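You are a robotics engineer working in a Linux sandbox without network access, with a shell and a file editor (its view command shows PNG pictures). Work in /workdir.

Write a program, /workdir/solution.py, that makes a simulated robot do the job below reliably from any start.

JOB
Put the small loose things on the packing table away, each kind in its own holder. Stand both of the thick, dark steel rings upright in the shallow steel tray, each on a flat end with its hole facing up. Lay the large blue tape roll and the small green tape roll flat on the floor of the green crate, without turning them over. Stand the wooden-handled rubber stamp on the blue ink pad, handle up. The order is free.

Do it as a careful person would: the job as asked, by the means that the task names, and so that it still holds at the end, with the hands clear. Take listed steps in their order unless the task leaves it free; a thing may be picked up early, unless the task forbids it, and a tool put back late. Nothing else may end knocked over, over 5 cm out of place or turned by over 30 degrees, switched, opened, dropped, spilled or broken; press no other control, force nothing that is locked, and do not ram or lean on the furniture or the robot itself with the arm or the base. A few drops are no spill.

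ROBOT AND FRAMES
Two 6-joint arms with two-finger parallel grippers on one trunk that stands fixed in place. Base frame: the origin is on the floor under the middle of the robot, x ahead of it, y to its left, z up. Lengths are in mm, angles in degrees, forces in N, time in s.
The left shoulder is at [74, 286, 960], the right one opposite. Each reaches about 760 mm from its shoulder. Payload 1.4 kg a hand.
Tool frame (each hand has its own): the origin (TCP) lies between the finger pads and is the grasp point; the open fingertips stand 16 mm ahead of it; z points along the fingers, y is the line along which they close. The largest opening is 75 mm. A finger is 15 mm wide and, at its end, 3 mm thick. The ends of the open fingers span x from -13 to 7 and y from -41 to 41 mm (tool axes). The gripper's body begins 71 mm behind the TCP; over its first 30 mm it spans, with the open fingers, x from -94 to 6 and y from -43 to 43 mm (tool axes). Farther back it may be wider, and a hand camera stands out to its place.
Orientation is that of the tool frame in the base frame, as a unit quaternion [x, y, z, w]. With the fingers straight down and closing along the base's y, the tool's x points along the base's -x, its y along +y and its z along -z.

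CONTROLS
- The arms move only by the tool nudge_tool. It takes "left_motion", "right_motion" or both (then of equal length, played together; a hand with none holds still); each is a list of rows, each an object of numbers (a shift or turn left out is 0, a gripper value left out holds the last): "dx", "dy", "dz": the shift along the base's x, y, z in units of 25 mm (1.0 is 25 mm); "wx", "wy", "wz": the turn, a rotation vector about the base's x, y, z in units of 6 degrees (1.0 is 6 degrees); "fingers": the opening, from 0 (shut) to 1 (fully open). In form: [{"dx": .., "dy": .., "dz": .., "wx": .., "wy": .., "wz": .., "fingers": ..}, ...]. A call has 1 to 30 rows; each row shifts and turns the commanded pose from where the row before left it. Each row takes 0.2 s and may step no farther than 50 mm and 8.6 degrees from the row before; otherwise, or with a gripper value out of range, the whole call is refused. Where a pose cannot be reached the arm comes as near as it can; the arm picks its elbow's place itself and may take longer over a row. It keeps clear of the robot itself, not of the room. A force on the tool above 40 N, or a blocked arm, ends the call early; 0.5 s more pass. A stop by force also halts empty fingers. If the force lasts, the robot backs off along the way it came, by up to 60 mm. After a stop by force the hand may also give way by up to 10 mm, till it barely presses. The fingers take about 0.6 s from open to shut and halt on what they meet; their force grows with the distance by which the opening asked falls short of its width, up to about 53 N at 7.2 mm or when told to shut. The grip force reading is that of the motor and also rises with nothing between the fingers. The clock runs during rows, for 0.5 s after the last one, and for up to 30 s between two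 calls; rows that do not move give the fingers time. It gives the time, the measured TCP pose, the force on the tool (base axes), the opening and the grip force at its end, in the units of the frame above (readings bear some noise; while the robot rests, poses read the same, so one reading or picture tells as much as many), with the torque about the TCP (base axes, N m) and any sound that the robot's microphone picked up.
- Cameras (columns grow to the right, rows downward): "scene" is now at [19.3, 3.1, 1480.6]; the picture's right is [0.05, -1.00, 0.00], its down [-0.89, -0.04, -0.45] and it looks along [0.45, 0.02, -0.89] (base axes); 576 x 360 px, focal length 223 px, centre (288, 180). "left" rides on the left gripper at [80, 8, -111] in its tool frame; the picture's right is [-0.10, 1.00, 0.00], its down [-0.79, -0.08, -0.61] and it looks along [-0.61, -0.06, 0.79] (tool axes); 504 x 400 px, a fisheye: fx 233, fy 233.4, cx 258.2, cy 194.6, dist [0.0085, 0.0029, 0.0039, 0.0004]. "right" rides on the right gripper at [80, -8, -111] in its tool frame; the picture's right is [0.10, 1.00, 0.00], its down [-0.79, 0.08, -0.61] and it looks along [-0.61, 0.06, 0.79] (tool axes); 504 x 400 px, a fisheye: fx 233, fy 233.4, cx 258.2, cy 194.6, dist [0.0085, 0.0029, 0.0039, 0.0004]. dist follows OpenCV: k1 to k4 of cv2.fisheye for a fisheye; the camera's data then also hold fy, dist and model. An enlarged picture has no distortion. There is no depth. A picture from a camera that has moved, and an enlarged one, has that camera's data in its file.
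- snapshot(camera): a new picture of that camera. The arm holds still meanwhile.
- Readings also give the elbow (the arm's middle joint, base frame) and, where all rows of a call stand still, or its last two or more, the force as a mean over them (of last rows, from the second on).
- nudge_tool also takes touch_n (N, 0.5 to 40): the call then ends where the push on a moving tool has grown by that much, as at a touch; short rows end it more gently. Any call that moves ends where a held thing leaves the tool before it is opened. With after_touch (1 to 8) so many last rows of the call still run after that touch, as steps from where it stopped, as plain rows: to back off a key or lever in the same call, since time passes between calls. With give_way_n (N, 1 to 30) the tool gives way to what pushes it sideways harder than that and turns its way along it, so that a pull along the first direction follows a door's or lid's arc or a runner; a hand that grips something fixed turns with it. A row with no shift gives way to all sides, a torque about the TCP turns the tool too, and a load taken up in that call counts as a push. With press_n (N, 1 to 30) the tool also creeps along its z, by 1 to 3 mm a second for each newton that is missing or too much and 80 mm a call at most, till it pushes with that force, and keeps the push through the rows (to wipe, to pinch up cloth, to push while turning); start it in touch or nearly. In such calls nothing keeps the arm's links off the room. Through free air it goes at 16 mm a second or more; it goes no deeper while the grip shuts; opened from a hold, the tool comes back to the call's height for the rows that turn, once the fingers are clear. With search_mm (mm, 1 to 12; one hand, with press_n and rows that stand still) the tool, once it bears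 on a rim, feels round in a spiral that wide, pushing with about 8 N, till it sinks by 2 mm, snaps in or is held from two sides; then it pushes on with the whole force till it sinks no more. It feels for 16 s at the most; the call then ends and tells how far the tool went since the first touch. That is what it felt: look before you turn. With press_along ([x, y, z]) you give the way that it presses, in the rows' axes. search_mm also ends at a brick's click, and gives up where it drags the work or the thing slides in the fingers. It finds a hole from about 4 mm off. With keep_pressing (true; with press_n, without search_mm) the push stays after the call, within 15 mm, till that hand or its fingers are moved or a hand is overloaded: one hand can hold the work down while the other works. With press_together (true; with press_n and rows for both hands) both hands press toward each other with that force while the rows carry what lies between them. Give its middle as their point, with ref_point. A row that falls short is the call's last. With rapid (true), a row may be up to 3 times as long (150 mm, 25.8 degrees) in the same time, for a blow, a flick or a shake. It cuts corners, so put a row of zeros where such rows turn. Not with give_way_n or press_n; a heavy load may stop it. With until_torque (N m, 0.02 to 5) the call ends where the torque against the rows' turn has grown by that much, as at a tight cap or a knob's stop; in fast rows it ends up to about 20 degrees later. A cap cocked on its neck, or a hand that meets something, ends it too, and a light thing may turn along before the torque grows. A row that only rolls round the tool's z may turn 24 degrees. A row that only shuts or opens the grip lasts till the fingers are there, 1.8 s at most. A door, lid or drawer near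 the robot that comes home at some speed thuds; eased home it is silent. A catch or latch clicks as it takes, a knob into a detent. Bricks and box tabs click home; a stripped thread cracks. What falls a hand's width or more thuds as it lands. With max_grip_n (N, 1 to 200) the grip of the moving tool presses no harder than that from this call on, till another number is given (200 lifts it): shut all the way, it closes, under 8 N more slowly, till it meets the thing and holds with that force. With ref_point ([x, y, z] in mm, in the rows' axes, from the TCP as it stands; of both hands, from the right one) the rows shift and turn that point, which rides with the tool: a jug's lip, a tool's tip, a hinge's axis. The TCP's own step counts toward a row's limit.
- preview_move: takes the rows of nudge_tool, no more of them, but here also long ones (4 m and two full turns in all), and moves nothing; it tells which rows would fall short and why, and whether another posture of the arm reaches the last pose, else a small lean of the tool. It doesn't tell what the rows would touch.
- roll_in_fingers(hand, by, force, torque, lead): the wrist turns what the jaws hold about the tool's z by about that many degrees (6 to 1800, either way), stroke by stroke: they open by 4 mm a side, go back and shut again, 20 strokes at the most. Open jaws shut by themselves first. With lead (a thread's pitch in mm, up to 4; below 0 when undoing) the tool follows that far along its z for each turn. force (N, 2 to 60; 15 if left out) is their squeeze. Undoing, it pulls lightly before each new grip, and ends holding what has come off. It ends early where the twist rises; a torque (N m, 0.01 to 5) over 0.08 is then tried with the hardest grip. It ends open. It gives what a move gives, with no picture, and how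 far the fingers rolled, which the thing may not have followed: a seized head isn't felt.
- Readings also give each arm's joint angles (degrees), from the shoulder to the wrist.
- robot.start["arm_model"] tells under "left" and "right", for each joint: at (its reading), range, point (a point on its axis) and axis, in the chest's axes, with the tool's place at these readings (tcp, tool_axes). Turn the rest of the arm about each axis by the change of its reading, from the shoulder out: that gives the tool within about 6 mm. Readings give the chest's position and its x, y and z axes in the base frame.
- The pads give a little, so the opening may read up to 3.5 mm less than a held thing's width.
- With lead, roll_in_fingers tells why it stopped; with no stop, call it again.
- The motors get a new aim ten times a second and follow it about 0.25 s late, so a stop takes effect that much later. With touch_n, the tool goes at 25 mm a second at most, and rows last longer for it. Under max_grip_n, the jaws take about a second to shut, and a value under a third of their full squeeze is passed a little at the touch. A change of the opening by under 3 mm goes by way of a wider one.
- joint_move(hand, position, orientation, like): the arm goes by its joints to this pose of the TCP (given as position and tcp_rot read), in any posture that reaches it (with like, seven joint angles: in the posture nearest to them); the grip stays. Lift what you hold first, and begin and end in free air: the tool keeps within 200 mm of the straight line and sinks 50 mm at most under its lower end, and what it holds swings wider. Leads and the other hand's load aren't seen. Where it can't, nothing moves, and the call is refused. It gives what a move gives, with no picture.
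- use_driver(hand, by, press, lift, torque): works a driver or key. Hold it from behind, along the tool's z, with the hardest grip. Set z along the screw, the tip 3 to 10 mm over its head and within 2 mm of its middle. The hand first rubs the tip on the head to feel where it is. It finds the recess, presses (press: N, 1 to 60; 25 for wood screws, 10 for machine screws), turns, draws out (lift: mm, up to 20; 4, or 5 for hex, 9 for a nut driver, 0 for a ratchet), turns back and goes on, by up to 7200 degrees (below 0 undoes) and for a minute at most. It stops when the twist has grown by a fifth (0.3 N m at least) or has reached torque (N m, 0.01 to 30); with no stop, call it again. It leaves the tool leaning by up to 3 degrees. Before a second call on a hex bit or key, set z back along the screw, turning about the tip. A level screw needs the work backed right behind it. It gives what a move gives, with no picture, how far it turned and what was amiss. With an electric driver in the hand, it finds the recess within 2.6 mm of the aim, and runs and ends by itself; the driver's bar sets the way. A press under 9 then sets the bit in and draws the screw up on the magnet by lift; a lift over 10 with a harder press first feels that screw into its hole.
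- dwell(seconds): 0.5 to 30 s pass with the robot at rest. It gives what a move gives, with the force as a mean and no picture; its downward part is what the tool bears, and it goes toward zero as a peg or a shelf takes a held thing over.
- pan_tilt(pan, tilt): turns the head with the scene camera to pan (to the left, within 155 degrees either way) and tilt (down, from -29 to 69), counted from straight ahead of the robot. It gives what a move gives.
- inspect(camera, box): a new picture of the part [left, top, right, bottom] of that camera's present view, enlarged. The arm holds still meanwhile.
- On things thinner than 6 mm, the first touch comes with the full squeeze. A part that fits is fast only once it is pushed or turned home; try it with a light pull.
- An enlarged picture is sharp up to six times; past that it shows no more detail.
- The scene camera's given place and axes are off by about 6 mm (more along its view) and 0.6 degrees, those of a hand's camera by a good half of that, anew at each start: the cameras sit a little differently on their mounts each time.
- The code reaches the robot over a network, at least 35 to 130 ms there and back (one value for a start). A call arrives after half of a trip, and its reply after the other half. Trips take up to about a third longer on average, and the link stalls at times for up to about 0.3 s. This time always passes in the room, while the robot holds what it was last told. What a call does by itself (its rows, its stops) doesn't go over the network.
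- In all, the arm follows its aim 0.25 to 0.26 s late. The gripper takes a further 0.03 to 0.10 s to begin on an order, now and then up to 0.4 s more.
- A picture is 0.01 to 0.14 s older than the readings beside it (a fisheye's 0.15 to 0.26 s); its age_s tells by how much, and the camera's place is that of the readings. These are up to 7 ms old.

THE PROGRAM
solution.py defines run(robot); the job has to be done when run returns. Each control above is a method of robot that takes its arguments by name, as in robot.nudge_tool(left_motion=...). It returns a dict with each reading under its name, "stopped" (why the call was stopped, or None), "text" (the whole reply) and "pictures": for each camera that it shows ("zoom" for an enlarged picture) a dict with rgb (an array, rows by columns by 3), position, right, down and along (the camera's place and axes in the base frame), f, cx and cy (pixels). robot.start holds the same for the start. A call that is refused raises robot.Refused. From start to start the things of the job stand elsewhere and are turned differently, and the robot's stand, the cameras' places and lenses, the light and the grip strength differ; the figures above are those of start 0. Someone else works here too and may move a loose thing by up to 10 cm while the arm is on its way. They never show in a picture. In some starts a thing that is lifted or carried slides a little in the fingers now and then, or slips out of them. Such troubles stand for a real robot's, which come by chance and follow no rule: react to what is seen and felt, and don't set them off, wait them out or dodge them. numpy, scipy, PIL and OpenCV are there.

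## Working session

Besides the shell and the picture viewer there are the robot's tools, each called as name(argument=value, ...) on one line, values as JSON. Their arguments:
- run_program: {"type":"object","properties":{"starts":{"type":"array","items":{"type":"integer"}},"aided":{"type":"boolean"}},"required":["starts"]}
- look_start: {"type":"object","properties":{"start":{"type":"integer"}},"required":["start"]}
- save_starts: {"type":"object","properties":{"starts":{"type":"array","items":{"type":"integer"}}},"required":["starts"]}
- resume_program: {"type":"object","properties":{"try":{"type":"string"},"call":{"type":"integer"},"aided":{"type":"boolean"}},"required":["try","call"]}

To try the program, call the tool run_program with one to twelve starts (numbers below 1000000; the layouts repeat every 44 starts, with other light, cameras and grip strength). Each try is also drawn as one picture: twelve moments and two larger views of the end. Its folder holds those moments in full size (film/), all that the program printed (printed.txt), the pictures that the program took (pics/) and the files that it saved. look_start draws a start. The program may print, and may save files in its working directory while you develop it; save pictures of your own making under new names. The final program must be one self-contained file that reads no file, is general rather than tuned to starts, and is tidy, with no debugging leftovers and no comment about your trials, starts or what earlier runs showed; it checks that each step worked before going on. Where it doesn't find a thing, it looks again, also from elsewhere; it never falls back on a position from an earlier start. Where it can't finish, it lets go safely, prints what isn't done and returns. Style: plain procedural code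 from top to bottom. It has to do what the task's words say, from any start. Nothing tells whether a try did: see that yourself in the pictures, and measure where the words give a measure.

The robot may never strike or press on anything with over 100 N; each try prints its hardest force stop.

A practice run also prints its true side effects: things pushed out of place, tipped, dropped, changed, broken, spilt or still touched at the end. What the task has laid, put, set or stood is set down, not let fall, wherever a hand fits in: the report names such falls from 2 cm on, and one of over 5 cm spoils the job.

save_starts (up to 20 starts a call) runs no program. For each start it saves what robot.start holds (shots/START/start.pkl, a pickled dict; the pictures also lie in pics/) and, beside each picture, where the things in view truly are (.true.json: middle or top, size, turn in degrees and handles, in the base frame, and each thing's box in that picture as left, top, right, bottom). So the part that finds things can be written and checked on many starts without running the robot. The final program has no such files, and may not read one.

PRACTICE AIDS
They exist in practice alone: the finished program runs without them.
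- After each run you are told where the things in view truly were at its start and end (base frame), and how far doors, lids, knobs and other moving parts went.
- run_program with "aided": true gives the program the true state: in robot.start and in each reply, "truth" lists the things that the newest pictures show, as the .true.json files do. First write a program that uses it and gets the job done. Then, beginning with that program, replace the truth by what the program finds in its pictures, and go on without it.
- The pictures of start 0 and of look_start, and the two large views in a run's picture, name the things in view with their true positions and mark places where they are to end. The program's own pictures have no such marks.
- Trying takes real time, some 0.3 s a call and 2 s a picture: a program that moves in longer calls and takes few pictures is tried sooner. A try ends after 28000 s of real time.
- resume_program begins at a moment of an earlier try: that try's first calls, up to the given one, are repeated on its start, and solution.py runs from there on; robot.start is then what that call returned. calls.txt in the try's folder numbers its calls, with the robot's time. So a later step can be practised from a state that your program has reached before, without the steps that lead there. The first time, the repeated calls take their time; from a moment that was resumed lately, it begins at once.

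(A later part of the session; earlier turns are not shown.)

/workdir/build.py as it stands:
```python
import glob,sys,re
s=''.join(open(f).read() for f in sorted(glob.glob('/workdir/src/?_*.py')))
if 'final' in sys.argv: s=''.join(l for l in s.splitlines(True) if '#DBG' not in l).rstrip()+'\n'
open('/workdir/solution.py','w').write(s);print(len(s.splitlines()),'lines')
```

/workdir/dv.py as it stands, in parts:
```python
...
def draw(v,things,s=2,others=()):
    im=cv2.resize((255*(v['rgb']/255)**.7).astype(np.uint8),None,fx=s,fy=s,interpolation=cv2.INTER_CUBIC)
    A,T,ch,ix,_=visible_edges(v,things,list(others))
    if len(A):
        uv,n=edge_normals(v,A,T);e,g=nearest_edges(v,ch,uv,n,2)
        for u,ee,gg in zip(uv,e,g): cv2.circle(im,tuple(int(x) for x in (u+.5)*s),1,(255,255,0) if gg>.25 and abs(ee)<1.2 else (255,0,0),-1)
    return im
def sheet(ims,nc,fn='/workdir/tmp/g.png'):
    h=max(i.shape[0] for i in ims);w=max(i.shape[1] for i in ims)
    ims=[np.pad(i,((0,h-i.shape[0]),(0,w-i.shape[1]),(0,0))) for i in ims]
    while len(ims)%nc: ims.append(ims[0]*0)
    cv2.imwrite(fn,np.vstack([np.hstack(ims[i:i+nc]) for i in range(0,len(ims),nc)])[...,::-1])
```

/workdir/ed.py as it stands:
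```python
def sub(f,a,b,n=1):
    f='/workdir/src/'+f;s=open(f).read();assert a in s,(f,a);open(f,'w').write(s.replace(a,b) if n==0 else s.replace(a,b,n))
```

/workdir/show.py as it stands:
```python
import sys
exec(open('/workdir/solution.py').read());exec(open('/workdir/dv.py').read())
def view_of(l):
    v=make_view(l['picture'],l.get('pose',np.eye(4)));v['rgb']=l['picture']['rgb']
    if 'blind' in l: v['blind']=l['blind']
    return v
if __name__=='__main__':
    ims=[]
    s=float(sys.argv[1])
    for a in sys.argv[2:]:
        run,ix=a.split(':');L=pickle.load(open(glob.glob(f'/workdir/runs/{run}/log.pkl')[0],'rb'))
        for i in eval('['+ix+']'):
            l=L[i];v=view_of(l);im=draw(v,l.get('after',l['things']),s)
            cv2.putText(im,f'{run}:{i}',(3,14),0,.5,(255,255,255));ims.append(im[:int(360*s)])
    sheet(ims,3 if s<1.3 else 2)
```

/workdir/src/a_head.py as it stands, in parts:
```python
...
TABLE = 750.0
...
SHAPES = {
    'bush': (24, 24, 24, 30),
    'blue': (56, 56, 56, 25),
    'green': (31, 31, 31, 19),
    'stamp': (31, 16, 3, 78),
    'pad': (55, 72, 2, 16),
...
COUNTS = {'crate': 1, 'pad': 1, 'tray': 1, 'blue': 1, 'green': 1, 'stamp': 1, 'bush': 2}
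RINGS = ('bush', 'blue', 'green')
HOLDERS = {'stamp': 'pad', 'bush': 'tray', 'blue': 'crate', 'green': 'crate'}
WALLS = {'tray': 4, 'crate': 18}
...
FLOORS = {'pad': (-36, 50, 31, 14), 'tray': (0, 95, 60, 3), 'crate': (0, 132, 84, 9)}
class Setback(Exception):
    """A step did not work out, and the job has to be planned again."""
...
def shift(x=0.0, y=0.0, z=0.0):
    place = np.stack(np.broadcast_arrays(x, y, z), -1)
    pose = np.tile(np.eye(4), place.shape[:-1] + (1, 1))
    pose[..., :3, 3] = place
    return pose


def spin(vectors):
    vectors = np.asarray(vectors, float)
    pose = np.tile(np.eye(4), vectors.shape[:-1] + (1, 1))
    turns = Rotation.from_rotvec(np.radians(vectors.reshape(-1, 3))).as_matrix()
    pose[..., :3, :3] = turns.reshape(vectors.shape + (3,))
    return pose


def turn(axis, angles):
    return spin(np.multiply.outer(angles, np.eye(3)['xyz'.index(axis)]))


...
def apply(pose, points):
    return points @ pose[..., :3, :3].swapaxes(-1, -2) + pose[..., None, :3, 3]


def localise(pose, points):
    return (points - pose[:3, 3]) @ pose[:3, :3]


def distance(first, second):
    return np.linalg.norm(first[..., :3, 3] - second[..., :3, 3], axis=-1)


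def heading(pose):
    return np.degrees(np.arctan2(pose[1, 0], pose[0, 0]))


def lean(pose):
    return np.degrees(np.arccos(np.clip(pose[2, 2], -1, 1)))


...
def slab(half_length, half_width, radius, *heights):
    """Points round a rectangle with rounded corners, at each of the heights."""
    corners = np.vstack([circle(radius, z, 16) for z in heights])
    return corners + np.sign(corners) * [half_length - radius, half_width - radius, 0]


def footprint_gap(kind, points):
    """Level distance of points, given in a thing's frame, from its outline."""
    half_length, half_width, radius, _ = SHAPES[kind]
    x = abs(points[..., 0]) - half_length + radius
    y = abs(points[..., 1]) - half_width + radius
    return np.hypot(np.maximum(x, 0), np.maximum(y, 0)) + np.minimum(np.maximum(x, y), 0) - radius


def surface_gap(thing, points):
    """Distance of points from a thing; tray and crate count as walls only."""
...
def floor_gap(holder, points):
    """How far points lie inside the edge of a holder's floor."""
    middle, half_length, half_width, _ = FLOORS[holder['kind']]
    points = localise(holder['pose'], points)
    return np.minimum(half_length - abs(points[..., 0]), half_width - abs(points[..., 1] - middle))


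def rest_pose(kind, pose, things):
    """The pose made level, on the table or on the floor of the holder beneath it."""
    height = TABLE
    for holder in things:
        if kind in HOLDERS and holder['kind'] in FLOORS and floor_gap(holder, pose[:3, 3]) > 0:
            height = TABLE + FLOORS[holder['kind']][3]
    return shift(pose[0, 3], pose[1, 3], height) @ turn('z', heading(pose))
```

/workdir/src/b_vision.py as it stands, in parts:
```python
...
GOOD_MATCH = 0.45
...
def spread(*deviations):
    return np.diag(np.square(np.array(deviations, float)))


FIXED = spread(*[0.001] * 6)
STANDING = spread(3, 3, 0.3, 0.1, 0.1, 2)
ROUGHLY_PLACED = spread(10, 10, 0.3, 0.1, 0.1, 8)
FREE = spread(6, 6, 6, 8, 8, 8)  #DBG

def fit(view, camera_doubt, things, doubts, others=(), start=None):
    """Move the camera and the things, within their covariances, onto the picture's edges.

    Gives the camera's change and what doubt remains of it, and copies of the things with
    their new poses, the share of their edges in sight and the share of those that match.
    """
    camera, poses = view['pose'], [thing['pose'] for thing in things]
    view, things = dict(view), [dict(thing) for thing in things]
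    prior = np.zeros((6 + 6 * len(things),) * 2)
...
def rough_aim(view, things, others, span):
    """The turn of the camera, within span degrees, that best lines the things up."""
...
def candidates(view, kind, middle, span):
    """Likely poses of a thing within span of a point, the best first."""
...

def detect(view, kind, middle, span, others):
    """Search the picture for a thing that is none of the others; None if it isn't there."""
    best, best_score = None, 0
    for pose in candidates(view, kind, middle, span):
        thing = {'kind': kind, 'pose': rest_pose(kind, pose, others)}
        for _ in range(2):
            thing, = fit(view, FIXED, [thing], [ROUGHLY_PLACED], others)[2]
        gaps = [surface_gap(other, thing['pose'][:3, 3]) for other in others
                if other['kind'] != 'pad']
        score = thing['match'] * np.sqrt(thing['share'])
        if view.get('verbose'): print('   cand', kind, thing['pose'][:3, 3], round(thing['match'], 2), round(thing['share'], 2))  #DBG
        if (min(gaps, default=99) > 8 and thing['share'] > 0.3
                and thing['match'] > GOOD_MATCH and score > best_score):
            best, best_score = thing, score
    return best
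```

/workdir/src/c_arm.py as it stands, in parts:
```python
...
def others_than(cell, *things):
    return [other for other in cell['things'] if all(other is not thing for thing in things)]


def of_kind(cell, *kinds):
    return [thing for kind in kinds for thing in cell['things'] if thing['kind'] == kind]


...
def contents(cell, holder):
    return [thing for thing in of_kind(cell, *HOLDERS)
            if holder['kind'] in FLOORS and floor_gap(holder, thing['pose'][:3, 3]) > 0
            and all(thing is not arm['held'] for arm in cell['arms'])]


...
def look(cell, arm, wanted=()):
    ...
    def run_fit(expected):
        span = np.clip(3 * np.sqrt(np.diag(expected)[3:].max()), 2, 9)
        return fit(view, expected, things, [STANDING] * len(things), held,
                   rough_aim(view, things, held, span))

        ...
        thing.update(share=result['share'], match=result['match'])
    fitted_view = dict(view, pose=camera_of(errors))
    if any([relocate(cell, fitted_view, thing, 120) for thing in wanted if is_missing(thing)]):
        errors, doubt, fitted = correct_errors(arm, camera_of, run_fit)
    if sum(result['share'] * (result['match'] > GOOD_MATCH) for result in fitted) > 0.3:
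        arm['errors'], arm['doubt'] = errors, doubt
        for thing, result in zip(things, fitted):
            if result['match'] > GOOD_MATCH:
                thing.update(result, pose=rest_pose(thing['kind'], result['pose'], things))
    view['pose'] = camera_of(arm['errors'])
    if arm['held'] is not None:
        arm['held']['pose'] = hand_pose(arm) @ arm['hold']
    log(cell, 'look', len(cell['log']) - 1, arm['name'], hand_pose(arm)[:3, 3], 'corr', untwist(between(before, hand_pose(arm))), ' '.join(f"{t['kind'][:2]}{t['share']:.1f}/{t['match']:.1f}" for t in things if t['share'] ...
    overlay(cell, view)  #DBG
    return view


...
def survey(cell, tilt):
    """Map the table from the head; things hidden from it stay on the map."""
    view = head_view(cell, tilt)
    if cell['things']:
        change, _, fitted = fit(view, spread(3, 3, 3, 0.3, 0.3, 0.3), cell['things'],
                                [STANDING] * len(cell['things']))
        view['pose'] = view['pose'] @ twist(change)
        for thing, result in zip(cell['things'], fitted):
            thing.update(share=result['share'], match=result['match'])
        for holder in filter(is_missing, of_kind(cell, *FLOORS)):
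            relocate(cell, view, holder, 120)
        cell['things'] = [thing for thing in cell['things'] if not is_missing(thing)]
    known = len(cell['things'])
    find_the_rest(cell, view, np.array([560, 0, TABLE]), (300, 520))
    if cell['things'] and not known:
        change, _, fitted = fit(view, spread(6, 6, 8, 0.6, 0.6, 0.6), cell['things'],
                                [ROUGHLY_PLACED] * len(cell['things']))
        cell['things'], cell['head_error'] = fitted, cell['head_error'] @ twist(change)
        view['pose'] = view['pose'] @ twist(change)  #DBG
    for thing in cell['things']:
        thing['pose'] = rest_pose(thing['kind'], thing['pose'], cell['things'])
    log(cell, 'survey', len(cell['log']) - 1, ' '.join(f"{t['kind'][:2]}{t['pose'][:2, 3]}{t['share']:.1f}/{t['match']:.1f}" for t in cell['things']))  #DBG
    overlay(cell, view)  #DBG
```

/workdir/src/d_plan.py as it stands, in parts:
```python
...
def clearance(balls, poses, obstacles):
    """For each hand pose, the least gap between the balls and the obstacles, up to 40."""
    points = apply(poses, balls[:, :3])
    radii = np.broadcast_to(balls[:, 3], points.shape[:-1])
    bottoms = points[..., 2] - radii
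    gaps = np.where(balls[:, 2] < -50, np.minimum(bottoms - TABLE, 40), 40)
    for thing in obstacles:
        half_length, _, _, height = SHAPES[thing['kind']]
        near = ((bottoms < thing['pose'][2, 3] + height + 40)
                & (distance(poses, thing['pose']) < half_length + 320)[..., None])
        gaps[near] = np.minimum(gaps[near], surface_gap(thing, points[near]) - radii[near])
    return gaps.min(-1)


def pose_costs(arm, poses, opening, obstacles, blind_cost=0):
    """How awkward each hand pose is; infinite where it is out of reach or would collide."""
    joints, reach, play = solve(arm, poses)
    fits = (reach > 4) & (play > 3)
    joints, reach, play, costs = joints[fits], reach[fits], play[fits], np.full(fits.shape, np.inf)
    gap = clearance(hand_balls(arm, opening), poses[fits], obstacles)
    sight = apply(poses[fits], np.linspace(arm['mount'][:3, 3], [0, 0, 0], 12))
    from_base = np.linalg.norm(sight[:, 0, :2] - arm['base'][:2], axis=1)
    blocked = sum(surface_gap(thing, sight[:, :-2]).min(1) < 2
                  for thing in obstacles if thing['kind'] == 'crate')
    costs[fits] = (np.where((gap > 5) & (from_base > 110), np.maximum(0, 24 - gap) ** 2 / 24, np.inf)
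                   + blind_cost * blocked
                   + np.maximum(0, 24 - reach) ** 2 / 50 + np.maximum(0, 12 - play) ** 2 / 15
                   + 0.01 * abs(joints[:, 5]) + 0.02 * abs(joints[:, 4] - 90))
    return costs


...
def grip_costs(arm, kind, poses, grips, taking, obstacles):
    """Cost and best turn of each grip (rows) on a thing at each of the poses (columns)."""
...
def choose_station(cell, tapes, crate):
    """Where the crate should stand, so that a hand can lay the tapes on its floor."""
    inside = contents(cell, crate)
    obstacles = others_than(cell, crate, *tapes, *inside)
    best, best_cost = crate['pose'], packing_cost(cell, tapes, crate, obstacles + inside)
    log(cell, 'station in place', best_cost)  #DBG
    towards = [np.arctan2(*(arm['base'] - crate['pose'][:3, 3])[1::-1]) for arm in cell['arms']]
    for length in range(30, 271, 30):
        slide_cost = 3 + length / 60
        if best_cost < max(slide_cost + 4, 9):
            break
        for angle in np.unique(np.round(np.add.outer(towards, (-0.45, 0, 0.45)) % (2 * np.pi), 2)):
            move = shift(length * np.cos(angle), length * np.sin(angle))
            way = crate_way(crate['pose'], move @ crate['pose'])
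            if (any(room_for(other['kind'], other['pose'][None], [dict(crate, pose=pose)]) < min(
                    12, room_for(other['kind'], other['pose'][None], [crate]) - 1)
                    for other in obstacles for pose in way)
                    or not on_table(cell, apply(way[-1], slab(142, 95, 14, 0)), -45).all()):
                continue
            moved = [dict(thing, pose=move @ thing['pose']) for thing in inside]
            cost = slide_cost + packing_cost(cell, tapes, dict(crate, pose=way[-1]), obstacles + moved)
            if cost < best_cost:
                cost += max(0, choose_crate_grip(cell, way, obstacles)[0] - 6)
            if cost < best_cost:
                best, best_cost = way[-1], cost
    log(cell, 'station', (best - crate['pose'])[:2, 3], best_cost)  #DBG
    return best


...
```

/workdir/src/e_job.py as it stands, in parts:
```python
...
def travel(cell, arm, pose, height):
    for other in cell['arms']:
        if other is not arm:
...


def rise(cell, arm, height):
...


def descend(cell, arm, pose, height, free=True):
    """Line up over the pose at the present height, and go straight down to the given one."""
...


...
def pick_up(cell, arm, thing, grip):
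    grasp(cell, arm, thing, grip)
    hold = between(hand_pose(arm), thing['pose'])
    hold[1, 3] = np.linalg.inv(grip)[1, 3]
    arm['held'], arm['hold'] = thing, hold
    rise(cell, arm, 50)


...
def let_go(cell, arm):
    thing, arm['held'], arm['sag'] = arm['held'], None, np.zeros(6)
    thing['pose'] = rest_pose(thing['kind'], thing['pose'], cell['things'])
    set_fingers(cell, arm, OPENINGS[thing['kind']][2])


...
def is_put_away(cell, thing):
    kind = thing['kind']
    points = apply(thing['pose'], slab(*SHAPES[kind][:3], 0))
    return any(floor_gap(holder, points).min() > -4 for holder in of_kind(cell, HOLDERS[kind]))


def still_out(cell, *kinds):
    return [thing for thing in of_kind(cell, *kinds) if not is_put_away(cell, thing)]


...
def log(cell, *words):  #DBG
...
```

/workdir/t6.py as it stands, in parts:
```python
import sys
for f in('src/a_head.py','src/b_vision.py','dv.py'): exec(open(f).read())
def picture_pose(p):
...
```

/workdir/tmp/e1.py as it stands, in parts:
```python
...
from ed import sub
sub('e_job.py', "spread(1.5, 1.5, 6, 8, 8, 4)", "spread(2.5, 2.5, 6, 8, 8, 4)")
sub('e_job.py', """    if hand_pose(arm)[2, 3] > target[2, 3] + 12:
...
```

run_program(starts=[112963,214860,446191,697746,233075,70189,116931,866230,769433,585453,46103,342419])

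```text
start 112963: the program ran to its end; ended at 370 s after 184 calls; force stops 0; side effects: none; picture: runs/021_start112963/film.png
truly, at the start (base frame, mm): steel bush middle [377.0, -389.0, 765.0], turned -91.0 degrees; steel tray top [619.0, -404.0, 753.0], turned -57.0 degrees; steel bush middle [392.0, -226.0, 765.0], turned -149.0 degrees; masking tape middle [335.0, -28.0, 762.0], turned -11.0 degrees; insulating tape middle [348.0, 125.0, 759.0], turned -120.0 degrees; rubber stamp middle [340.0, 229.0, 789.0], turned 66.0 degrees; ink pad top [607.0, 318.0, 764.0], turned 130.0 degrees; steel tray middle [619.0, -404.0, 762.0], turned -57.0 degrees; ink pad middle [579.0, 295.0, 758.0], turned 130.0 degrees; bright green crate middle [736.0, 3.0, 815.0], turned -81.0 degrees
truly, at the end (base frame, mm): steel bush middle [593.0, -363.0, 769.0], turned -125.0 degrees; steel tray top [619.0, -404.0, 753.0], turned -57.0 degrees; steel bush middle [644.0, -444.0, 769.0], turned 176.0 degrees; masking tape middle [745.0, -54.0, 771.0], turned -132.0 degrees; insulating tape middle [725.0, 65.0, 768.0], turned -70.0 degrees; rubber stamp middle [612.0, 318.0, 803.0], turned 130.0 degrees; ink pad top [607.0, 318.0, 764.0], turned 130.0 degrees
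Everything is put away.

start 214860: the program ran to its end; ended at 388 s after 201 calls; force stops 0; side effects: none; picture: runs/021_start214860/film.png
truly, at the start (base frame, mm): steel bush middle [354.0, -375.0, 765.0], turned 99.0 degrees; steel tray top [658.0, -315.0, 753.0], turned -159.0 degrees; steel bush middle [429.0, -255.0, 765.0], turned -14.0 degrees; masking tape middle [372.0, -43.0, 762.0], turned -170.0 degrees; insulating tape middle [478.0, 119.0, 759.0], turned 132.0 degrees; rubber stamp middle [356.0, 129.0, 789.0], turned 46.0 degrees; bright green crate middle [716.0, 48.0, 815.0], turned -5.0 degrees; ink pad middle [634.0, 332.0, 758.0], turned -39.0 degrees
truly, at the end (base frame, mm): steel bush middle [687.0, -306.0, 769.0], turned -172.0 degrees; steel tray top [658.0, -315.0, 753.0], turned -159.0 degrees; steel bush middle [615.0, -334.0, 769.0], turned -22.0 degrees; masking tape middle [651.0, 36.0, 771.0], turned -28.0 degrees; bright green crate top [717.0, 49.0, 759.0], turned -6.0 degrees; insulating tape middle [785.0, 42.0, 768.0], turned 145.0 degrees; rubber stamp middle [616.0, 304.0, 803.0], turned 142.0 degrees; ink pad top [612.0, 303.0, 764.0], turned -39.0 degrees
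Setback: the fingers did not get round the crate
Everything is put away.

start 446191: the program ran to its end; ended at 349 s after 176 calls; force stops 0; side effects: none; picture: runs/021_start446191/film.png
truly, at the start (base frame, mm): steel bush middle [376.0, -403.0, 765.0], turned 39.0 degrees; steel tray top [527.0, -269.0, 753.0], turned -74.0 degrees; steel bush middle [366.0, -120.0, 765.0], turned -180.0 degrees; masking tape middle [352.0, 28.0, 762.0], turned 180.0 degrees; bright green crate top [622.0, -15.0, 759.0], turned -6.0 degrees; insulating tape middle [280.0, 163.0, 759.0], turned 161.0 degrees; rubber stamp middle [350.0, 266.0, 789.0], turned -94.0 degrees; ink pad top [606.0, 279.0, 764.0], turned 39.0 degrees; steel tray middle [527.0, -269.0, 762.0], turned -74.0 degrees; bright green crate middle [622.0, -15.0, 815.0], turned -6.0 degrees; ink pad middle [583.0, 308.0, 758.0], turned 39.0 degrees
truly, at the end (base frame, mm): steel bush middle [537.0, -234.0, 769.0], turned 72.0 degrees; steel tray top [527.0, -269.0, 753.0], turned -74.0 degrees; steel bush middle [541.0, -314.0, 769.0], turned 83.0 degrees; masking tape middle [649.0, -15.0, 771.0], turned -106.0 degrees; bright green crate top [616.0, -9.0, 759.0], turned -5.0 degrees; insulating tape middle [527.0, -5.0, 768.0], turned 133.0 degrees; rubber stamp middle [611.0, 279.0, 803.0], turned -141.0 degrees; ink pad top [606.0, 279.0, 764.0], turned 39.0 degrees
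Setback: stopped in row 10 (left hand): the held thing left the tool; the commanded pose is now the measured one
Everything is put away.

start 697746: the program ran to its end; ended at 420 s after 208 calls; force stops 0; side effects: none; picture: runs/021_start697746/film.png
truly, at the start (base frame, mm): steel bush middle [334.0, -221.0, 765.0], turned -169.0 degrees; steel tray top [530.0, -251.0, 753.0], turned 180.0 degrees; steel bush middle [319.0, -109.0, 765.0], turned -132.0 degrees; masking tape middle [366.0, 7.0, 762.0], turned -75.0 degrees; bright green crate top [675.0, 5.0, 759.0], turned 24.0 degrees; insulating tape middle [358.0, 122.0, 759.0], turned -89.0 degrees; rubber stamp middle [339.0, 222.0, 789.0], turned 105.0 degrees; ink pad top [479.0, 229.0, 764.0], turned -4.0 degrees; steel tray middle [530.0, -251.0, 762.0], turned 180.0 degrees; ink pad middle [482.0, 265.0, 758.0], turned -4.0 degrees; bright green crate middle [675.0, 5.0, 815.0], turned 24.0 degrees
truly, at the end (base frame, mm): steel bush middle [580.0, -252.0, 769.0], turned 170.0 degrees; steel tray top [530.0, -251.0, 753.0], turned 180.0 degrees; steel bush middle [498.0, -252.0, 769.0], turned -172.0 degrees; masking tape middle [704.0, 27.0, 771.0], turned -78.0 degrees; bright green crate top [671.0, 13.0, 759.0], turned 24.0 degrees; insulating tape middle [590.0, -25.0, 768.0], turned -45.0 degrees; rubber stamp middle [483.0, 230.0, 803.0], turned 176.0 degrees; ink pad top [479.0, 229.0, 764.0], turned -4.0 degrees
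Everything is put away.

start 233075: the program ran to its end; ended at 387 s after 206 calls; force stops 0; side effects: none; picture: runs/021_start233075/film.png
truly, at the start (base frame, mm): steel bush middle [357.0, -347.0, 765.0], turned -135.0 degrees; steel tray top [529.0, -362.0, 753.0], turned -96.0 degrees; steel bush middle [329.0, -210.0, 765.0], turned -163.0 degrees; masking tape middle [358.0, -82.0, 762.0], turned 33.0 degrees; insulating tape middle [405.0, 76.0, 759.0], turned -171.0 degrees; rubber stamp middle [356.0, 153.0, 789.0], turned 147.0 degrees; ink pad top [466.0, 264.0, 764.0], turned 3.0 degrees; ink pad middle [464.0, 300.0, 758.0], turned 3.0 degrees; bright green crate middle [592.0, -62.0, 815.0], turned 104.0 degrees; steel tray middle [529.0, -362.0, 762.0], turned -96.0 degrees
truly, at the end (base frame, mm): steel bush middle [518.0, -329.0, 769.0], turned -130.0 degrees; steel tray top [529.0, -362.0, 753.0], turned -96.0 degrees; steel bush middle [525.0, -407.0, 769.0], turned 82.0 degrees; masking tape middle [598.0, -9.0, 771.0], turned -19.0 degrees; bright green crate top [588.0, -63.0, 759.0], turned 104.0 degrees; insulating tape middle [606.0, -131.0, 768.0], turned -177.0 degrees; rubber stamp middle [469.0, 264.0, 803.0], turned -176.0 degrees; ink pad top [466.0, 264.0, 764.0], turned 3.0 degrees
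Setback: the blue tape roll has been moved
Everything is put away.

start 70189: the program ran to its end; ended at 434 s after 222 calls; force stops 0; side effects: none; picture: runs/021_start70189/film.png
truly, at the start (base frame, mm): steel bush middle [419.0, -415.0, 765.0], turned -27.0 degrees; steel tray top [645.0, -363.0, 753.0], turned -93.0 degrees; steel bush middle [401.0, -278.0, 765.0], turned 42.0 degrees; masking tape middle [398.0, -121.0, 762.0], turned 153.0 degrees; insulating tape middle [420.0, 94.0, 759.0], turned -51.0 degrees; rubber stamp middle [387.0, 278.0, 789.0], turned 54.0 degrees; bright green crate middle [620.0, -93.0, 815.0], turned -90.0 degrees
truly, at the end (base frame, mm): steel bush middle [633.0, -334.0, 769.0], turned -16.0 degrees; steel tray top [645.0, -363.0, 753.0], turned -93.0 degrees; steel bush middle [657.0, -409.0, 769.0], turned -31.0 degrees; masking tape middle [610.0, -41.0, 771.0], turned 86.0 degrees; insulating tape middle [620.0, -157.0, 768.0], turned 154.0 degrees; rubber stamp middle [731.0, 216.0, 803.0], turned 113.0 degrees; ink pad top [732.0, 216.0, 764.0], turned 112.0 degrees
Setback: the green tape roll has been moved
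Setback: stopped in row 2 (right hand): the held thing left the tool; the commanded pose is now the measured one
Everything is put away.

start 116931: the program ran to its end; ended at 259 s after 138 calls; force stops 0; side effects: none; picture: runs/021_start116931/film.png
truly, at the start (base frame, mm): steel bush middle [365.0, -263.0, 765.0], turned 57.0 degrees; steel tray top [635.0, -246.0, 753.0], turned 37.0 degrees; steel bush middle [347.0, -94.0, 765.0], turned 127.0 degrees; masking tape middle [372.0, 67.0, 762.0], turned 27.0 degrees; insulating tape middle [357.0, 220.0, 759.0], turned -38.0 degrees; rubber stamp middle [408.0, 314.0, 789.0], turned -39.0 degrees; ink pad top [597.0, 349.0, 764.0], turned 107.0 degrees; bright green crate middle [570.0, 82.0, 815.0], turned -90.0 degrees; steel tray middle [635.0, -246.0, 762.0], turned 37.0 degrees; ink pad middle [562.0, 339.0, 758.0], turned 107.0 degrees
truly, at the end (base frame, mm): steel bush middle [601.0, -274.0, 769.0], turned 84.0 degrees; steel tray top [635.0, -246.0, 753.0], turned 37.0 degrees; steel bush middle [661.0, -229.0, 769.0], turned 134.0 degrees; masking tape middle [553.0, 17.0, 771.0], turned -10.0 degrees; bright green crate top [570.0, 82.0, 759.0], turned -90.0 degrees; insulating tape middle [528.0, 126.0, 768.0], turned -17.0 degrees; rubber stamp middle [602.0, 348.0, 803.0], turned -73.0 degrees; ink pad top [597.0, 349.0, 764.0], turned 107.0 degrees
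Everything is put away.

start 866230: the program ran to its end; ended at 247 s after 128 calls; force stops 0; side effects: none; picture: runs/021_start866230/film.png
truly, at the start (base frame, mm): steel bush middle [406.0, -426.0, 765.0], turned -162.0 degrees; steel tray top [552.0, -399.0, 753.0], turned 1.0 degrees; steel bush middle [327.0, -303.0, 765.0], turned 118.0 degrees; masking tape middle [361.0, -88.0, 762.0], turned 136.0 degrees; insulating tape middle [462.0, 51.0, 759.0], turned 20.0 degrees; rubber stamp middle [316.0, 150.0, 789.0], turned -123.0 degrees; ink pad top [571.0, 179.0, 764.0], turned 2.0 degrees; steel tray middle [552.0, -399.0, 762.0], turned 1.0 degrees; ink pad middle [569.0, 215.0, 758.0], turned 2.0 degrees; bright green crate middle [570.0, -170.0, 815.0], turned -90.0 degrees
truly, at the end (base frame, mm): steel bush middle [513.0, -401.0, 769.0], turned -165.0 degrees; steel tray top [552.0, -399.0, 753.0], turned 1.0 degrees; steel bush middle [587.0, -400.0, 769.0], turned 115.0 degrees; masking tape middle [591.0, -220.0, 771.0], turned -178.0 degrees; insulating tape middle [571.0, -101.0, 768.0], turned 140.0 degrees; rubber stamp middle [575.0, 177.0, 803.0], turned -178.0 degrees; ink pad top [571.0, 179.0, 764.0], turned 2.0 degrees
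Everything is put away.

start 769433: the program ran to its end; ended at 342 s after 185 calls; force stops 0; side effects: none; picture: runs/021_start769433/film.png
truly, at the start (base frame, mm): steel bush middle [351.0, -396.0, 765.0], turned -43.0 degrees; steel tray top [563.0, -312.0, 753.0], turned -15.0 degrees; steel bush middle [356.0, -168.0, 765.0], turned 123.0 degrees; masking tape middle [390.0, -8.0, 762.0], turned -67.0 degrees; bright green crate top [657.0, 21.0, 759.0], turned -123.0 degrees; insulating tape middle [296.0, 144.0, 759.0], turned 138.0 degrees; rubber stamp middle [293.0, 370.0, 789.0], turned -13.0 degrees; ink pad top [564.0, 350.0, 764.0], turned 164.0 degrees; ink pad middle [554.0, 315.0, 758.0], turned 164.0 degrees; steel tray middle [563.0, -312.0, 762.0], turned -15.0 degrees; bright green crate middle [657.0, 21.0, 815.0], turned -123.0 degrees
truly, at the end (base frame, mm): steel bush middle [516.0, -300.0, 769.0], turned -37.0 degrees; steel tray top [563.0, -312.0, 753.0], turned -15.0 degrees; steel bush middle [593.0, -321.0, 769.0], turned 88.0 degrees; masking tape middle [680.0, 48.0, 771.0], turned 129.0 degrees; bright green crate top [657.0, 22.0, 759.0], turned -123.0 degrees; insulating tape middle [611.0, -53.0, 768.0], turned -145.0 degrees; rubber stamp middle [569.0, 350.0, 803.0], turned -16.0 degrees; ink pad top [564.0, 350.0, 764.0], turned 164.0 degrees
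Everything is put away.

start 585453: the program ran to its end; ended at 398 s after 202 calls; force stops 0; side effects: none; picture: runs/021_start585453/film.png
truly, at the start (base frame, mm): steel bush middle [534.0, -211.0, 765.0], turned -149.0 degrees; steel tray top [718.0, -292.0, 753.0], turned 105.0 degrees; steel bush middle [397.0, -174.0, 765.0], turned -145.0 degrees; masking tape middle [513.0, -21.0, 762.0], turned 6.0 degrees; bright green crate top [756.0, -36.0, 759.0], turned -173.0 degrees; insulating tape middle [527.0, 166.0, 759.0], turned 14.0 degrees; rubber stamp middle [456.0, 253.0, 789.0], turned 116.0 degrees; ink pad top [668.0, 240.0, 764.0], turned -77.0 degrees
truly, at the end (base frame, mm): steel bush middle [697.0, -269.0, 769.0], turned -143.0 degrees; steel tray top [718.0, -292.0, 753.0], turned 105.0 degrees; steel bush middle [716.0, -339.0, 769.0], turned -130.0 degrees; masking tape middle [687.0, -21.0, 771.0], turned 0.0 degrees; bright green crate top [752.0, -32.0, 759.0], turned -172.0 degrees; insulating tape middle [797.0, -25.0, 768.0], turned 20.0 degrees; rubber stamp middle [669.0, 238.0, 803.0], turned 102.0 degrees; ink pad top [668.0, 240.0, 764.0], turned -77.0 degrees
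Setback: stopped in row 10 (right hand): the held thing left the tool; the commanded pose is now the measured one
Everything is put away.

start 46103: the program ran to its end; ended at 407 s after 207 calls; force stops 0; side effects: none; picture: runs/021_start46103/film.png
truly, at the start (base frame, mm): steel bush middle [401.0, -420.0, 765.0], turned -32.0 degrees; steel tray top [580.0, -428.0, 753.0], turned -180.0 degrees; steel bush middle [400.0, -303.0, 765.0], turned 30.0 degrees; masking tape middle [416.0, -111.0, 762.0], turned -16.0 degrees; bright green crate top [667.0, -216.0, 759.0], turned 11.0 degrees; insulating tape middle [368.0, 55.0, 759.0], turned -180.0 degrees; rubber stamp middle [471.0, 42.0, 789.0], turned 151.0 degrees; ink pad top [654.0, 114.0, 764.0], turned -11.0 degrees; steel tray middle [580.0, -428.0, 762.0], turned -180.0 degrees; bright green crate middle [667.0, -216.0, 815.0], turned 11.0 degrees; ink pad middle [661.0, 150.0, 758.0], turned -11.0 degrees
truly, at the end (base frame, mm): steel bush middle [610.0, -429.0, 769.0], turned -12.0 degrees; steel tray top [580.0, -428.0, 753.0], turned -180.0 degrees; steel bush middle [537.0, -430.0, 769.0], turned 22.0 degrees; masking tape middle [700.0, -220.0, 771.0], turned -28.0 degrees; bright green crate top [665.0, -210.0, 759.0], turned 12.0 degrees; insulating tape middle [580.0, -229.0, 768.0], turned 72.0 degrees; rubber stamp middle [659.0, 112.0, 803.0], turned 169.0 degrees; ink pad top [654.0, 114.0, 764.0], turned -11.0 degrees
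Setback: stopped in row 1 (right hand): the held thing left the tool; the commanded pose is now the measured one
Everything is put away.

start 342419: the program ran to its end; ended at 236 s after 126 calls; force stops 0; side effects: none; picture: runs/021_start342419/film.png
truly, at the start (base frame, mm): steel bush middle [330.0, -207.0, 765.0], turned -78.0 degrees; steel tray top [639.0, -218.0, 753.0], turned -145.0 degrees; steel bush middle [435.0, -100.0, 765.0], turned 76.0 degrees; masking tape middle [348.0, 20.0, 762.0], turned -11.0 degrees; bright green crate top [616.0, 71.0, 759.0], turned 174.0 degrees; insulating tape middle [364.0, 152.0, 759.0], turned -16.0 degrees; rubber stamp middle [391.0, 243.0, 789.0], turned 67.0 degrees; ink pad top [562.0, 332.0, 764.0], turned 176.0 degrees; steel tray middle [639.0, -218.0, 762.0], turned -145.0 degrees; bright green crate middle [616.0, 71.0, 815.0], turned 174.0 degrees; ink pad middle [559.0, 296.0, 758.0], turned 176.0 degrees
truly, at the end (base frame, mm): steel bush middle [663.0, -201.0, 769.0], turned -124.0 degrees; steel tray top [639.0, -218.0, 753.0], turned -145.0 degrees; steel bush middle [603.0, -244.0, 769.0], turned 57.0 degrees; masking tape middle [683.0, 50.0, 771.0], turned 23.0 degrees; bright green crate top [617.0, 76.0, 759.0], turned 174.0 degrees; rubber stamp middle [569.0, 330.0, 803.0], turned -5.0 degrees; ink pad top [562.0, 332.0, 764.0], turned 176.0 degrees
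Everything is put away.
```

```bash
cd /workdir && for f in $(grep -l -E "slipped|left the tool" runs/021*/trace.txt); do echo "== $f"; grep -v " look " $f | grep -E "CARRY|STOP|survey|place" | grep -B2 -A1 STOP | cut -c1-260 | sed 's/stopped in row.*measured one//' ; done; echo; grep -h -B6 -A2 "get round" runs/021_start214860/trace.txt | cut -c1-200; grep -h -B1 again runs/02[01]*/trace.txt | cut -c1-90
```

```text
== runs/021_start446191/trace.txt
141.8 CARRY blue None 10.8
172.4 place [390. 240. 750.] 10.75 10.71
174.8 STOP  0.0 [356.4  68.7 893.8]
185.6 survey 22 cr[621.8 -18.3]1.0/1.0 pa[583.2 304.3]0.9/1.0 tr[ 525.4 -273.6]1.0/0.8 gr[279.9 159. ]1.0/1.0 st[609.3 276.2]1.0/0.9 bu[ 537.5 -238.1]1.0/0.8 bu[ 540.8 -320.1]1.0/0.9 bl[270.    4.8]1.0/1.0
== runs/021_start46103/trace.txt
248.4 CARRY blue crate 10.13
269.7 place [-67. -19.   9.] 9.18 4.0
270.5 STOP  0.0 [478.7  -9.7 813.6]
284.7 survey 32 cr[ 553.6 -189.8]1.0/1.0 pa[664.2 147. ]0.8/1.0 tr[ 579.3 -432.6]0.8/0.8 gr[370.1  53.8]1.0/1.0 st[660.8 109.2]1.0/0.9 bu[ 536.4 -434.2]1.0/0.8 bu[ 612.  -433.4]1.0/0.9 bl[501.4  14.9]1.0/1.0
== runs/021_start585453/trace.txt
150.2 station in place inf
150.2 CARRY blue None 12.3
174.8 STOP  0.0 [463.5   8.5 820.2]
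187.7 survey 22 cr[744.7 -42.7]1.0/1.0 pa[689.5 242.4]0.8/0.9 tr[ 703.3 -298.2]1.0/0.9 gr[513.6 161.5]1.0/1.0 st[655.5 233.9]1.0/0.8 bu[ 684.  -275.1]1.0/0.9 bu[ 702.6 -346.5]1.0/0.9 bl[495.3 -28.6]1.0/1.0
== runs/021_start70189/trace.txt
292.9 CARRY blue crate 4.37
311.9 place [50.2  0.   9. ] 4.31 1.46
326.6 STOP  0.0 [473.  -59.6 805.9]
339.1 survey 43 cr[512.5 -80.9]1.0/1.0 pa[704.3 203.9]0.8/0.9 tr[ 651.9 -361.6]0.8/0.9 gr[390.3 181.7]1.0/1.0 st[736.4 218.2]1.0/0.8 bu[ 639.8 -335. ]1.0/0.9 bu[ 664.3 -410.1]1.0/0.8 bl[510.7 -31.9]0.6/1.0

205.1 GRASP crate left [632.6 151.1 870.8] (array([17.1, 49.1, 64.4, 23.4, 97.6,  6.4]), np.float64(50.297943212032465), np.float64(50.42594511556081))
211.6 look 25 left [632.  146.3 956.4] corr [-1.4 -5.4 -4.   0.6 -0.5  0.1] cr0.9/1.0 pa0.2/0.7 tr0.2/0.6 st0.4/0.9 bu0.8/1.0
214.1 look 26 left [631.6 148.  908.2] corr [ 0.4 -0.1  0.3  0.1  0.  -0. ] cr0.9/1.0 pa0.3/0.8 st0.5/0.8
218.8 down [-7.3 -2.6 -6.   0.2 -0.9  0.1] [ 0.1 -0.1  1.7]
218.8 look 27 left [635.6 148.5 880.7] corr [-0.7  0.6 -0.2  0.  -0.  -0. ] cr0.8/1.0 pa0.4/0.9 st0.5/0.7
218.8 error [ 1.7 -2.   9.9]
218.8 SETBACK the fingers did not get round the crate
229.5 survey 28 cr[713.6  49.3]1.0/1.0 pa[628.3 333.9]0.8/0.9 tr[ 651.3 -315.1]1.0/0.7 bl[367.6 -41.7]1.0/1.0 gr[ 479.6 -118.1]1.0/1.0 st[611.5 307. ]1.0/0.9 bu[ 610.5 -333.5]1.0/0.9 bu[ 683.2 -306. ]
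229.5 station in place inf
61.8 pressed [2.5 0.6 6. ] [ 3.4 -1.   5.4] (array([ 8.8, 53.1, 64.9, 53. , 99.1, 36. ]), 
64.4 again [2.2 0.7 5.3] [ 6.5 -0.7  9.1]
--
224.8 pressed [ 4.6  3.8 10.4] [-8.  -3.9  1.9] (array([ 29.5,  80.6,  28.9,  30.1,  65.2,
228.2 again [ 6.1  5.7 11. ] [-4.8 -2.4  3.7]
--
247.8 pressed [3.4 2.3 6. ] [ 1.1 -1.   0.6] (array([ 34.6,  60.4,  68.9,   7.3,  69.5, -1
250.7 again [3.9 4.5 0.7] [-1.3 -0.2  0.7]
```

```bash
cd /workdir && rm -rf src_v2 && cp -r src src_v2 && cat > tmp/e2.py <<'EOF'
import sys; sys.path.insert(0,'/workdir')
from ed import sub
s=open('/workdir/src/b_vision.py').read()
i=s.index('def detect(view')
s=s[:i]+'''def best_fit(view, guesses, doubt, others):
    """The guess that fits the picture best and lies in none of the others, and its score."""
    best, best_score = None, 0
    for thing in guesses:
        for _ in range(2):
            thing, = fit(view, FIXED, [thing], [doubt], others)[2]
        middle = (thing['pose'] @ shift(z=12))[:3, 3]
        gaps = [surface_gap(other, middle) for other in others if other['kind'] != 'pad']
        score = thing['match'] * np.sqrt(thing['share'])
        if view.get('verbose'): print('   cand', thing['kind'], thing['pose'][:3, 3], round(lean(thing['pose'])), round(thing['match'], 2), round(thing['share'], 2), min(gaps))  #DBG
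        if (min(gaps, default=99) > (-6 if thing['fallen'] else 8) and thing['share'] > 0.3
                and thing['match'] > GOOD_MATCH and score > best_score):
            best, best_score = thing, score
    return best, best_score


def detect(view, kind, middle, span, others):
    """Search the picture for a thing that is none of the others; None if it isn't there.

    A tape roll that doesn't fit well lying flat may have fallen onto something.
    """
    guesses = [{'kind': kind, 'pose': rest_pose(kind, pose, others), 'fallen': False}
               for pose in candidates(view, kind, middle, span)]
    best, score = best_fit(view, guesses, ROUGHLY_PLACED, others)
    if kind in TAPES and (best is None or best['match'] < 0.85):
        tilts = spin([[0, 0, 0], [30, 0, 0], [-30, 0, 0], [0, 30, 0], [0, -30, 0]])
        guesses = [{'kind': kind, 'pose': pose @ tilt, 'fallen': True} for height in (20, 70, 130)
                   for pose in candidates(view, kind, middle + [0, 0, height], span)[:3] for tilt in tilts]
        fallen, fallen_score = best_fit(view, guesses, spread(12, 12, 12, 15, 15, 1), others)
        if fallen_score > max(score + 0.1, 0.55):
            return fallen
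    return best

'''
open('/workdir/src/b_vision.py','w').write(s)
sub('a_head.py',"RINGS = ('bush', 'blue', 'green')\n","TAPES = ('blue', 'green')\nRINGS = ('bush',) + TAPES\n")
EOF
python3 tmp/e2.py && python3 build.py && cat > t11.py <<'EOF'
import sys
exec(open('/workdir/show.py').read().split("if __name__")[0])
kind=sys.argv[1];ims=[]
for a in sys.argv[2:]:
    run,ix=a.split(':');L=pickle.load(open(glob.glob(f'/workdir/runs/{run}/log.pkl')[0],'rb'))
    for i in eval('['+ix+']'):
        l=L[i];v=view_of(l);oth=[t for t in l['after'] if t['kind']!=kind]
        cr=[t for t in oth if t['kind']=='crate'][0]
        mid,span=(np.array([560,0,TABLE]),(300,520)) if l['arm'] is None else (cr['pose'][:3,3],(200,200))
        t0=time.time();f=detect(v,kind,mid,span,oth)
        print(run,i,f and (f['pose'][:3,3],f['pose'][:3,2]*10,round(lean(f['pose']),1),f['fallen'],round(f['match'],2),round(f['share'],2)),round(time.time()-t0,1))
        im=draw(v,[f] if f else [],1.5,oth);ims.append(im[:540])
sheet(ims,3)
EOF
OMP_NUM_THREADS=1 python3 t11.py green 020_start441648:44,45,46,47,50,52,54,58,59
```

```text
1544 lines
020_start441648 44 (array([452.3, -10.6, 884. ]), array([-0.5, -0.1, 10. ]), np.float64(2.9), True, np.float64(1.0), np.float64(1.0)) 1.4
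020_start441648 45 (array([452.6, -10.8, 883.6]), array([-0.5,  0.1, 10. ]), np.float64(2.7), True, np.float64(1.0), np.float64(1.0)) 1.3
020_start441648 46 (array([452.4, -11. , 884. ]), array([-0.4,  0. , 10. ]), np.float64(2.4), True, np.float64(1.0), np.float64(1.0)) 1.4
020_start441648 47 (array([453.3, -11.9, 879.5]), array([-0. , -0.1, 10. ]), np.float64(0.4), True, np.float64(0.96), np.float64(0.93)) 1.6
020_start441648 50 (array([454.2,  -9.7, 877.8]), array([ 0.1,  0. , 10. ]), np.float64(0.3), True, np.float64(1.0), np.float64(0.92)) 1.6
020_start441648 52 (array([454.3, -12.2, 881.3]), array([ 0., -0., 10.]), np.float64(0.2), True, np.float64(1.0), np.float64(0.64)) 1.7
020_start441648 54 (array([452.5, -12.6, 879.9]), array([-0.,  0., 10.]), np.float64(0.3), True, np.float64(0.92), np.float64(0.54)) 1.8
020_start441648 58 (array([620.2, -39.3, 881.5]), array([-0.4,  0. , 10. ]), np.float64(2.4), True, np.float64(1.0), np.float64(1.0)) 1.4
020_start441648 59 (array([620.5, -39.2, 881.3]), array([-0.5, -0. , 10. ]), np.float64(2.9), True, np.float64(1.0), np.float64(1.0)) 1.4
```

```bash
cd /workdir && cat > tmp/e3.py <<'EOF'
import sys; sys.path.insert(0,'/workdir')
from ed import sub
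sub('a_head.py','''    return shift(pose[0, 3], pose[1, 3], height) @ turn('z', heading(pose))
''','''    return shift(pose[0, 3], pose[1, 3], height) @ turn('z', heading(pose))


def lay_on_map(thing, things):
    """Bring a thing to its rest pose, unless it has fallen and leans or lies on something."""
    rest = rest_pose(thing['kind'], thing['pose'], things)
    if not thing['fallen'] or (lean(thing['pose']) < 7 and distance(thing['pose'], rest) < 8):
        thing.update(pose=rest, fallen=False)
''')
sub('b_vision.py',"ROUGHLY_PLACED = spread(","FALLEN = spread(4, 4, 4, 5, 5, 1)\nROUGHLY_PLACED = spread(")
sub('b_vision.py','''def fit(view, camera_doubt''','''def map_doubts(things):
    return [FALLEN if thing['fallen'] else STANDING for thing in things]


def fit(view, camera_doubt''')
sub('c_arm.py','''        return fit(view, expected, things, [STANDING] * len(things), held,
                   rough_aim(view, things, held, span))''','''        return fit(view, expected, things, map_doubts(things), held,
                   rough_aim(view, things, held, span))''')
sub('c_arm.py','''                thing.update(result, pose=rest_pose(thing['kind'], result['pose'], things))
''','''                thing.update(result)
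                lay_on_map(thing, things)
''')
sub('c_arm.py','''                                [STANDING] * len(cell['things']))
        view['pose']''','''                                map_doubts(cell['things']))
        view['pose']''')
sub('c_arm.py','''        thing['pose'] = rest_pose(thing['kind'], thing['pose'], cell['things'])
    log(cell, 'survey', len(cell['log']) - 1, ' '.join(f"{t['kind'][:2]}{t['pose'][:2, 3]}''','''        lay_on_map(thing, cell['things'])
    log(cell, 'survey', len(cell['log']) - 1, ' '.join(f"{t['kind'][:2]}{('F', t['pose'][2, 3].round(), lean(t['pose']).round()) if t['fallen'] else ''}{t['pose'][:2, 3]}''')
sub('c_arm.py','''    return [thing for thing in of_kind(cell, *HOLDERS)
            if holder['kind'] in FLOORS and floor_gap(holder, thing['pose'][:3, 3]) > 0
            and all(''','''    return [thing for thing in of_kind(cell, *HOLDERS) if holder['kind'] in FLOORS
            and footprint_gap(holder['kind'], localise(holder['pose'], thing['pose'][:3, 3])) < 0
            and all(''')
sub('d_plan.py','''    gaps = np.where(balls[:, 2] < -50, np.minimum(bottoms - TABLE, 40), 40)
''','''    gaps = np.where((balls[:, 2] < -50) | (bottoms < TABLE), np.minimum(bottoms - TABLE, 40), 40)
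''')
sub('d_plan.py','''                   + blind_cost * blocked
''','''                   + blind_cost * blocked + 60 * poses[fits][:, 2, 1] ** 2
''')
sub('d_plan.py','''    inside = contents(cell, crate)
    obstacles = others_than(cell, crate, *tapes, *inside)''','''    inside = [thing for thing in contents(cell, crate) if not thing['fallen']]
    obstacles = others_than(cell, crate, *tapes, *inside)''')
sub('e_job.py','''    arm['held'], arm['hold'] = thing, hold
''','''    arm['held'], arm['hold'], thing['fallen'] = thing, hold, False
''')
sub('e_job.py','''    thing['pose'] = rest_pose(thing['kind'], thing['pose'], cell['things'])
    set_fingers''','''    lay_on_map(thing, cell['things'])
    set_fingers''')
sub('e_job.py','''    return any(floor_gap(holder, points).min() > -4 for holder in of_kind(cell, HOLDERS[kind]))
''','''    return not thing['fallen'] and any(floor_gap(holder, points).min() > -4
                                       for holder in of_kind(cell, HOLDERS[kind]))
''')
sub('e_job.py','''    return [thing for thing in of_kind(cell, *kinds) if not is_put_away(cell, thing)]
''','''    """The things not yet put away; the fallen come first, as they may lie on the others."""
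    return sorted((thing for thing in of_kind(cell, *kinds) if not is_put_away(cell, thing)),
                  key=lambda thing: not thing['fallen'])
''')
EOF
python3 tmp/e3.py && python3 build.py && cat > inject.py <<'EOF'


# ---- test harness only: drops a roll at a chosen spot to practise the recovery
_set_down, _fill, _state = set_down, fill_holder, {'done': False}
def fill_holder(cell, kind):
    return _fill(cell, kind) if kind == 'crate' or FULL else False
def unfinished(cell, _u=unfinished):
    return [u for u in _u(cell) if FULL or ('ring' not in u and 'stamp' not in u)]
def set_down(cell, arm, goal):
    seed = int(cell['robot'].start['pictures']['scene']['rgb'].astype(int).sum())
    rng = np.random.default_rng(seed)
    name, kind, over = SCENARIOS[seed % len(SCENARIOS)]
    thing = arm['held']
    into_crate = goal['holder'] is not None
    if _state['done'] or thing['kind'] != kind or (over in ('rim', 'corner', 'inblue') and not into_crate):
        return _set_down(cell, arm, goal)
    crate, = of_kind(cell, 'crate')
    spots = []
    for _ in range(60):
        a = rng.uniform(0, 2 * np.pi)
        ring = shift(np.cos(a), np.sin(a))[:3, 3]
        if over == 'rim':
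            p = slab(141, 94, 8, 130)[[1, 5, 9, 13]]; k = rng.integers(4); s = rng.uniform(.15, .85)
            spots.append(apply(crate['pose'], (s * p[k] + (1 - s) * p[k - 1])[None])[0] + ring * (5 if kind == 'green' else 22))
        elif over == 'corner':
            spots.append(apply(crate['pose'], slab(120, 73, 1, 130)[[1, 5, 9, 13]])[rng.integers(4)])
        elif over == 'tray':
            spots.append(apply(of_kind(cell, 'tray')[0]['pose'], slab(100, 65, 60, 25))[rng.integers(16)] + ring * 12)
        else:
            o = of_kind(cell, 'blue' if over == 'inblue' else over)[0]
            p = o['pose'][:3, 3] + ring * rng.uniform(*{'inblue': (40, 68), 'green': (40, 70)}.get(over, (30, 50))) + [0, 0, SHAPES[o['kind']][3]]
            if over != 'inblue' or floor_gap(crate, p) > 36: spots.append(p)
    for p in spots:
        place = shift(*p) @ shift(z=rng.uniform(15, 40))
        costs, turns = grip_costs(arm, kind, place[None], [np.linalg.inv(arm['hold'])], False, others_than(cell, thing))
        if costs[0, 0] < 40: break
    else:
        return _set_down(cell, arm, goal)
    _state['done'] = True
    target = place @ turns[0, 0] @ np.linalg.inv(arm['hold'])
    travel(cell, arm, target, 130 if over == 'inblue' else 30)
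    descend(cell, arm, target, 0)
    print('DROP', name, place[:3, 3]); log(cell, 'DROP', name, place[:3, 3])
    let_go(cell, arm); arm['shut'] = True
    cell['things'] = others_than(cell, thing)
    rise(cell, arm, 50)
    raise Setback('test drop')
FULL = False
SCENARIOS = [('green on rim', 'green', 'rim'), ('blue on rim', 'blue', 'rim'), ('blue on corner', 'blue', 'corner'),
             ('blue on green', 'blue', 'green'), ('green on blue', 'green', 'inblue'), ('blue on tray', 'blue', 'tray'),
             ('blue on green', 'blue', 'green'), ('green on blue', 'green', 'inblue')]
EOF
grep -n "fallen" solution.py | wc -l
```

```text
1560 lines
17
```

run_program(starts=[441648])

```text
start 441648: the program ran to its end; ended at 399 s after 216 calls; force stops 0; side effects: none; picture: runs/022_start441648/film.png
truly, at the start (base frame, mm): steel bush middle [505.0, -340.0, 765.0], turned 77.0 degrees; steel tray top [717.0, -373.0, 753.0], turned 94.0 degrees; steel bush middle [374.0, -197.0, 765.0], turned 51.0 degrees; masking tape middle [489.0, 28.0, 762.0], turned -86.0 degrees; bright green crate top [726.0, -132.0, 759.0], turned 175.0 degrees; insulating tape middle [377.0, 20.0, 759.0], turned -178.0 degrees; rubber stamp middle [478.0, 266.0, 789.0], turned -93.0 degrees; ink pad top [787.0, 260.0, 764.0], turned 135.0 degrees
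truly, at the end (base frame, mm): steel bush middle [713.0, -344.0, 769.0], turned 82.0 degrees; steel tray top [717.0, -373.0, 753.0], turned 94.0 degrees; steel bush middle [708.0, -420.0, 769.0], turned -18.0 degrees; masking tape middle [757.0, -126.0, 771.0], turned 79.0 degrees; bright green crate top [723.0, -129.0, 759.0], turned 177.0 degrees; rubber stamp middle [788.0, 260.0, 803.0], turned -45.0 degrees; ink pad top [787.0, 260.0, 764.0], turned 135.0 degrees
Everything is put away.
```

```bash
cd /workdir && python3 build.py && cat inject.py >> solution.py && python3 -c "exec(open('solution.py').read())" && echo ok
```

```text
1560 lines
ok
```

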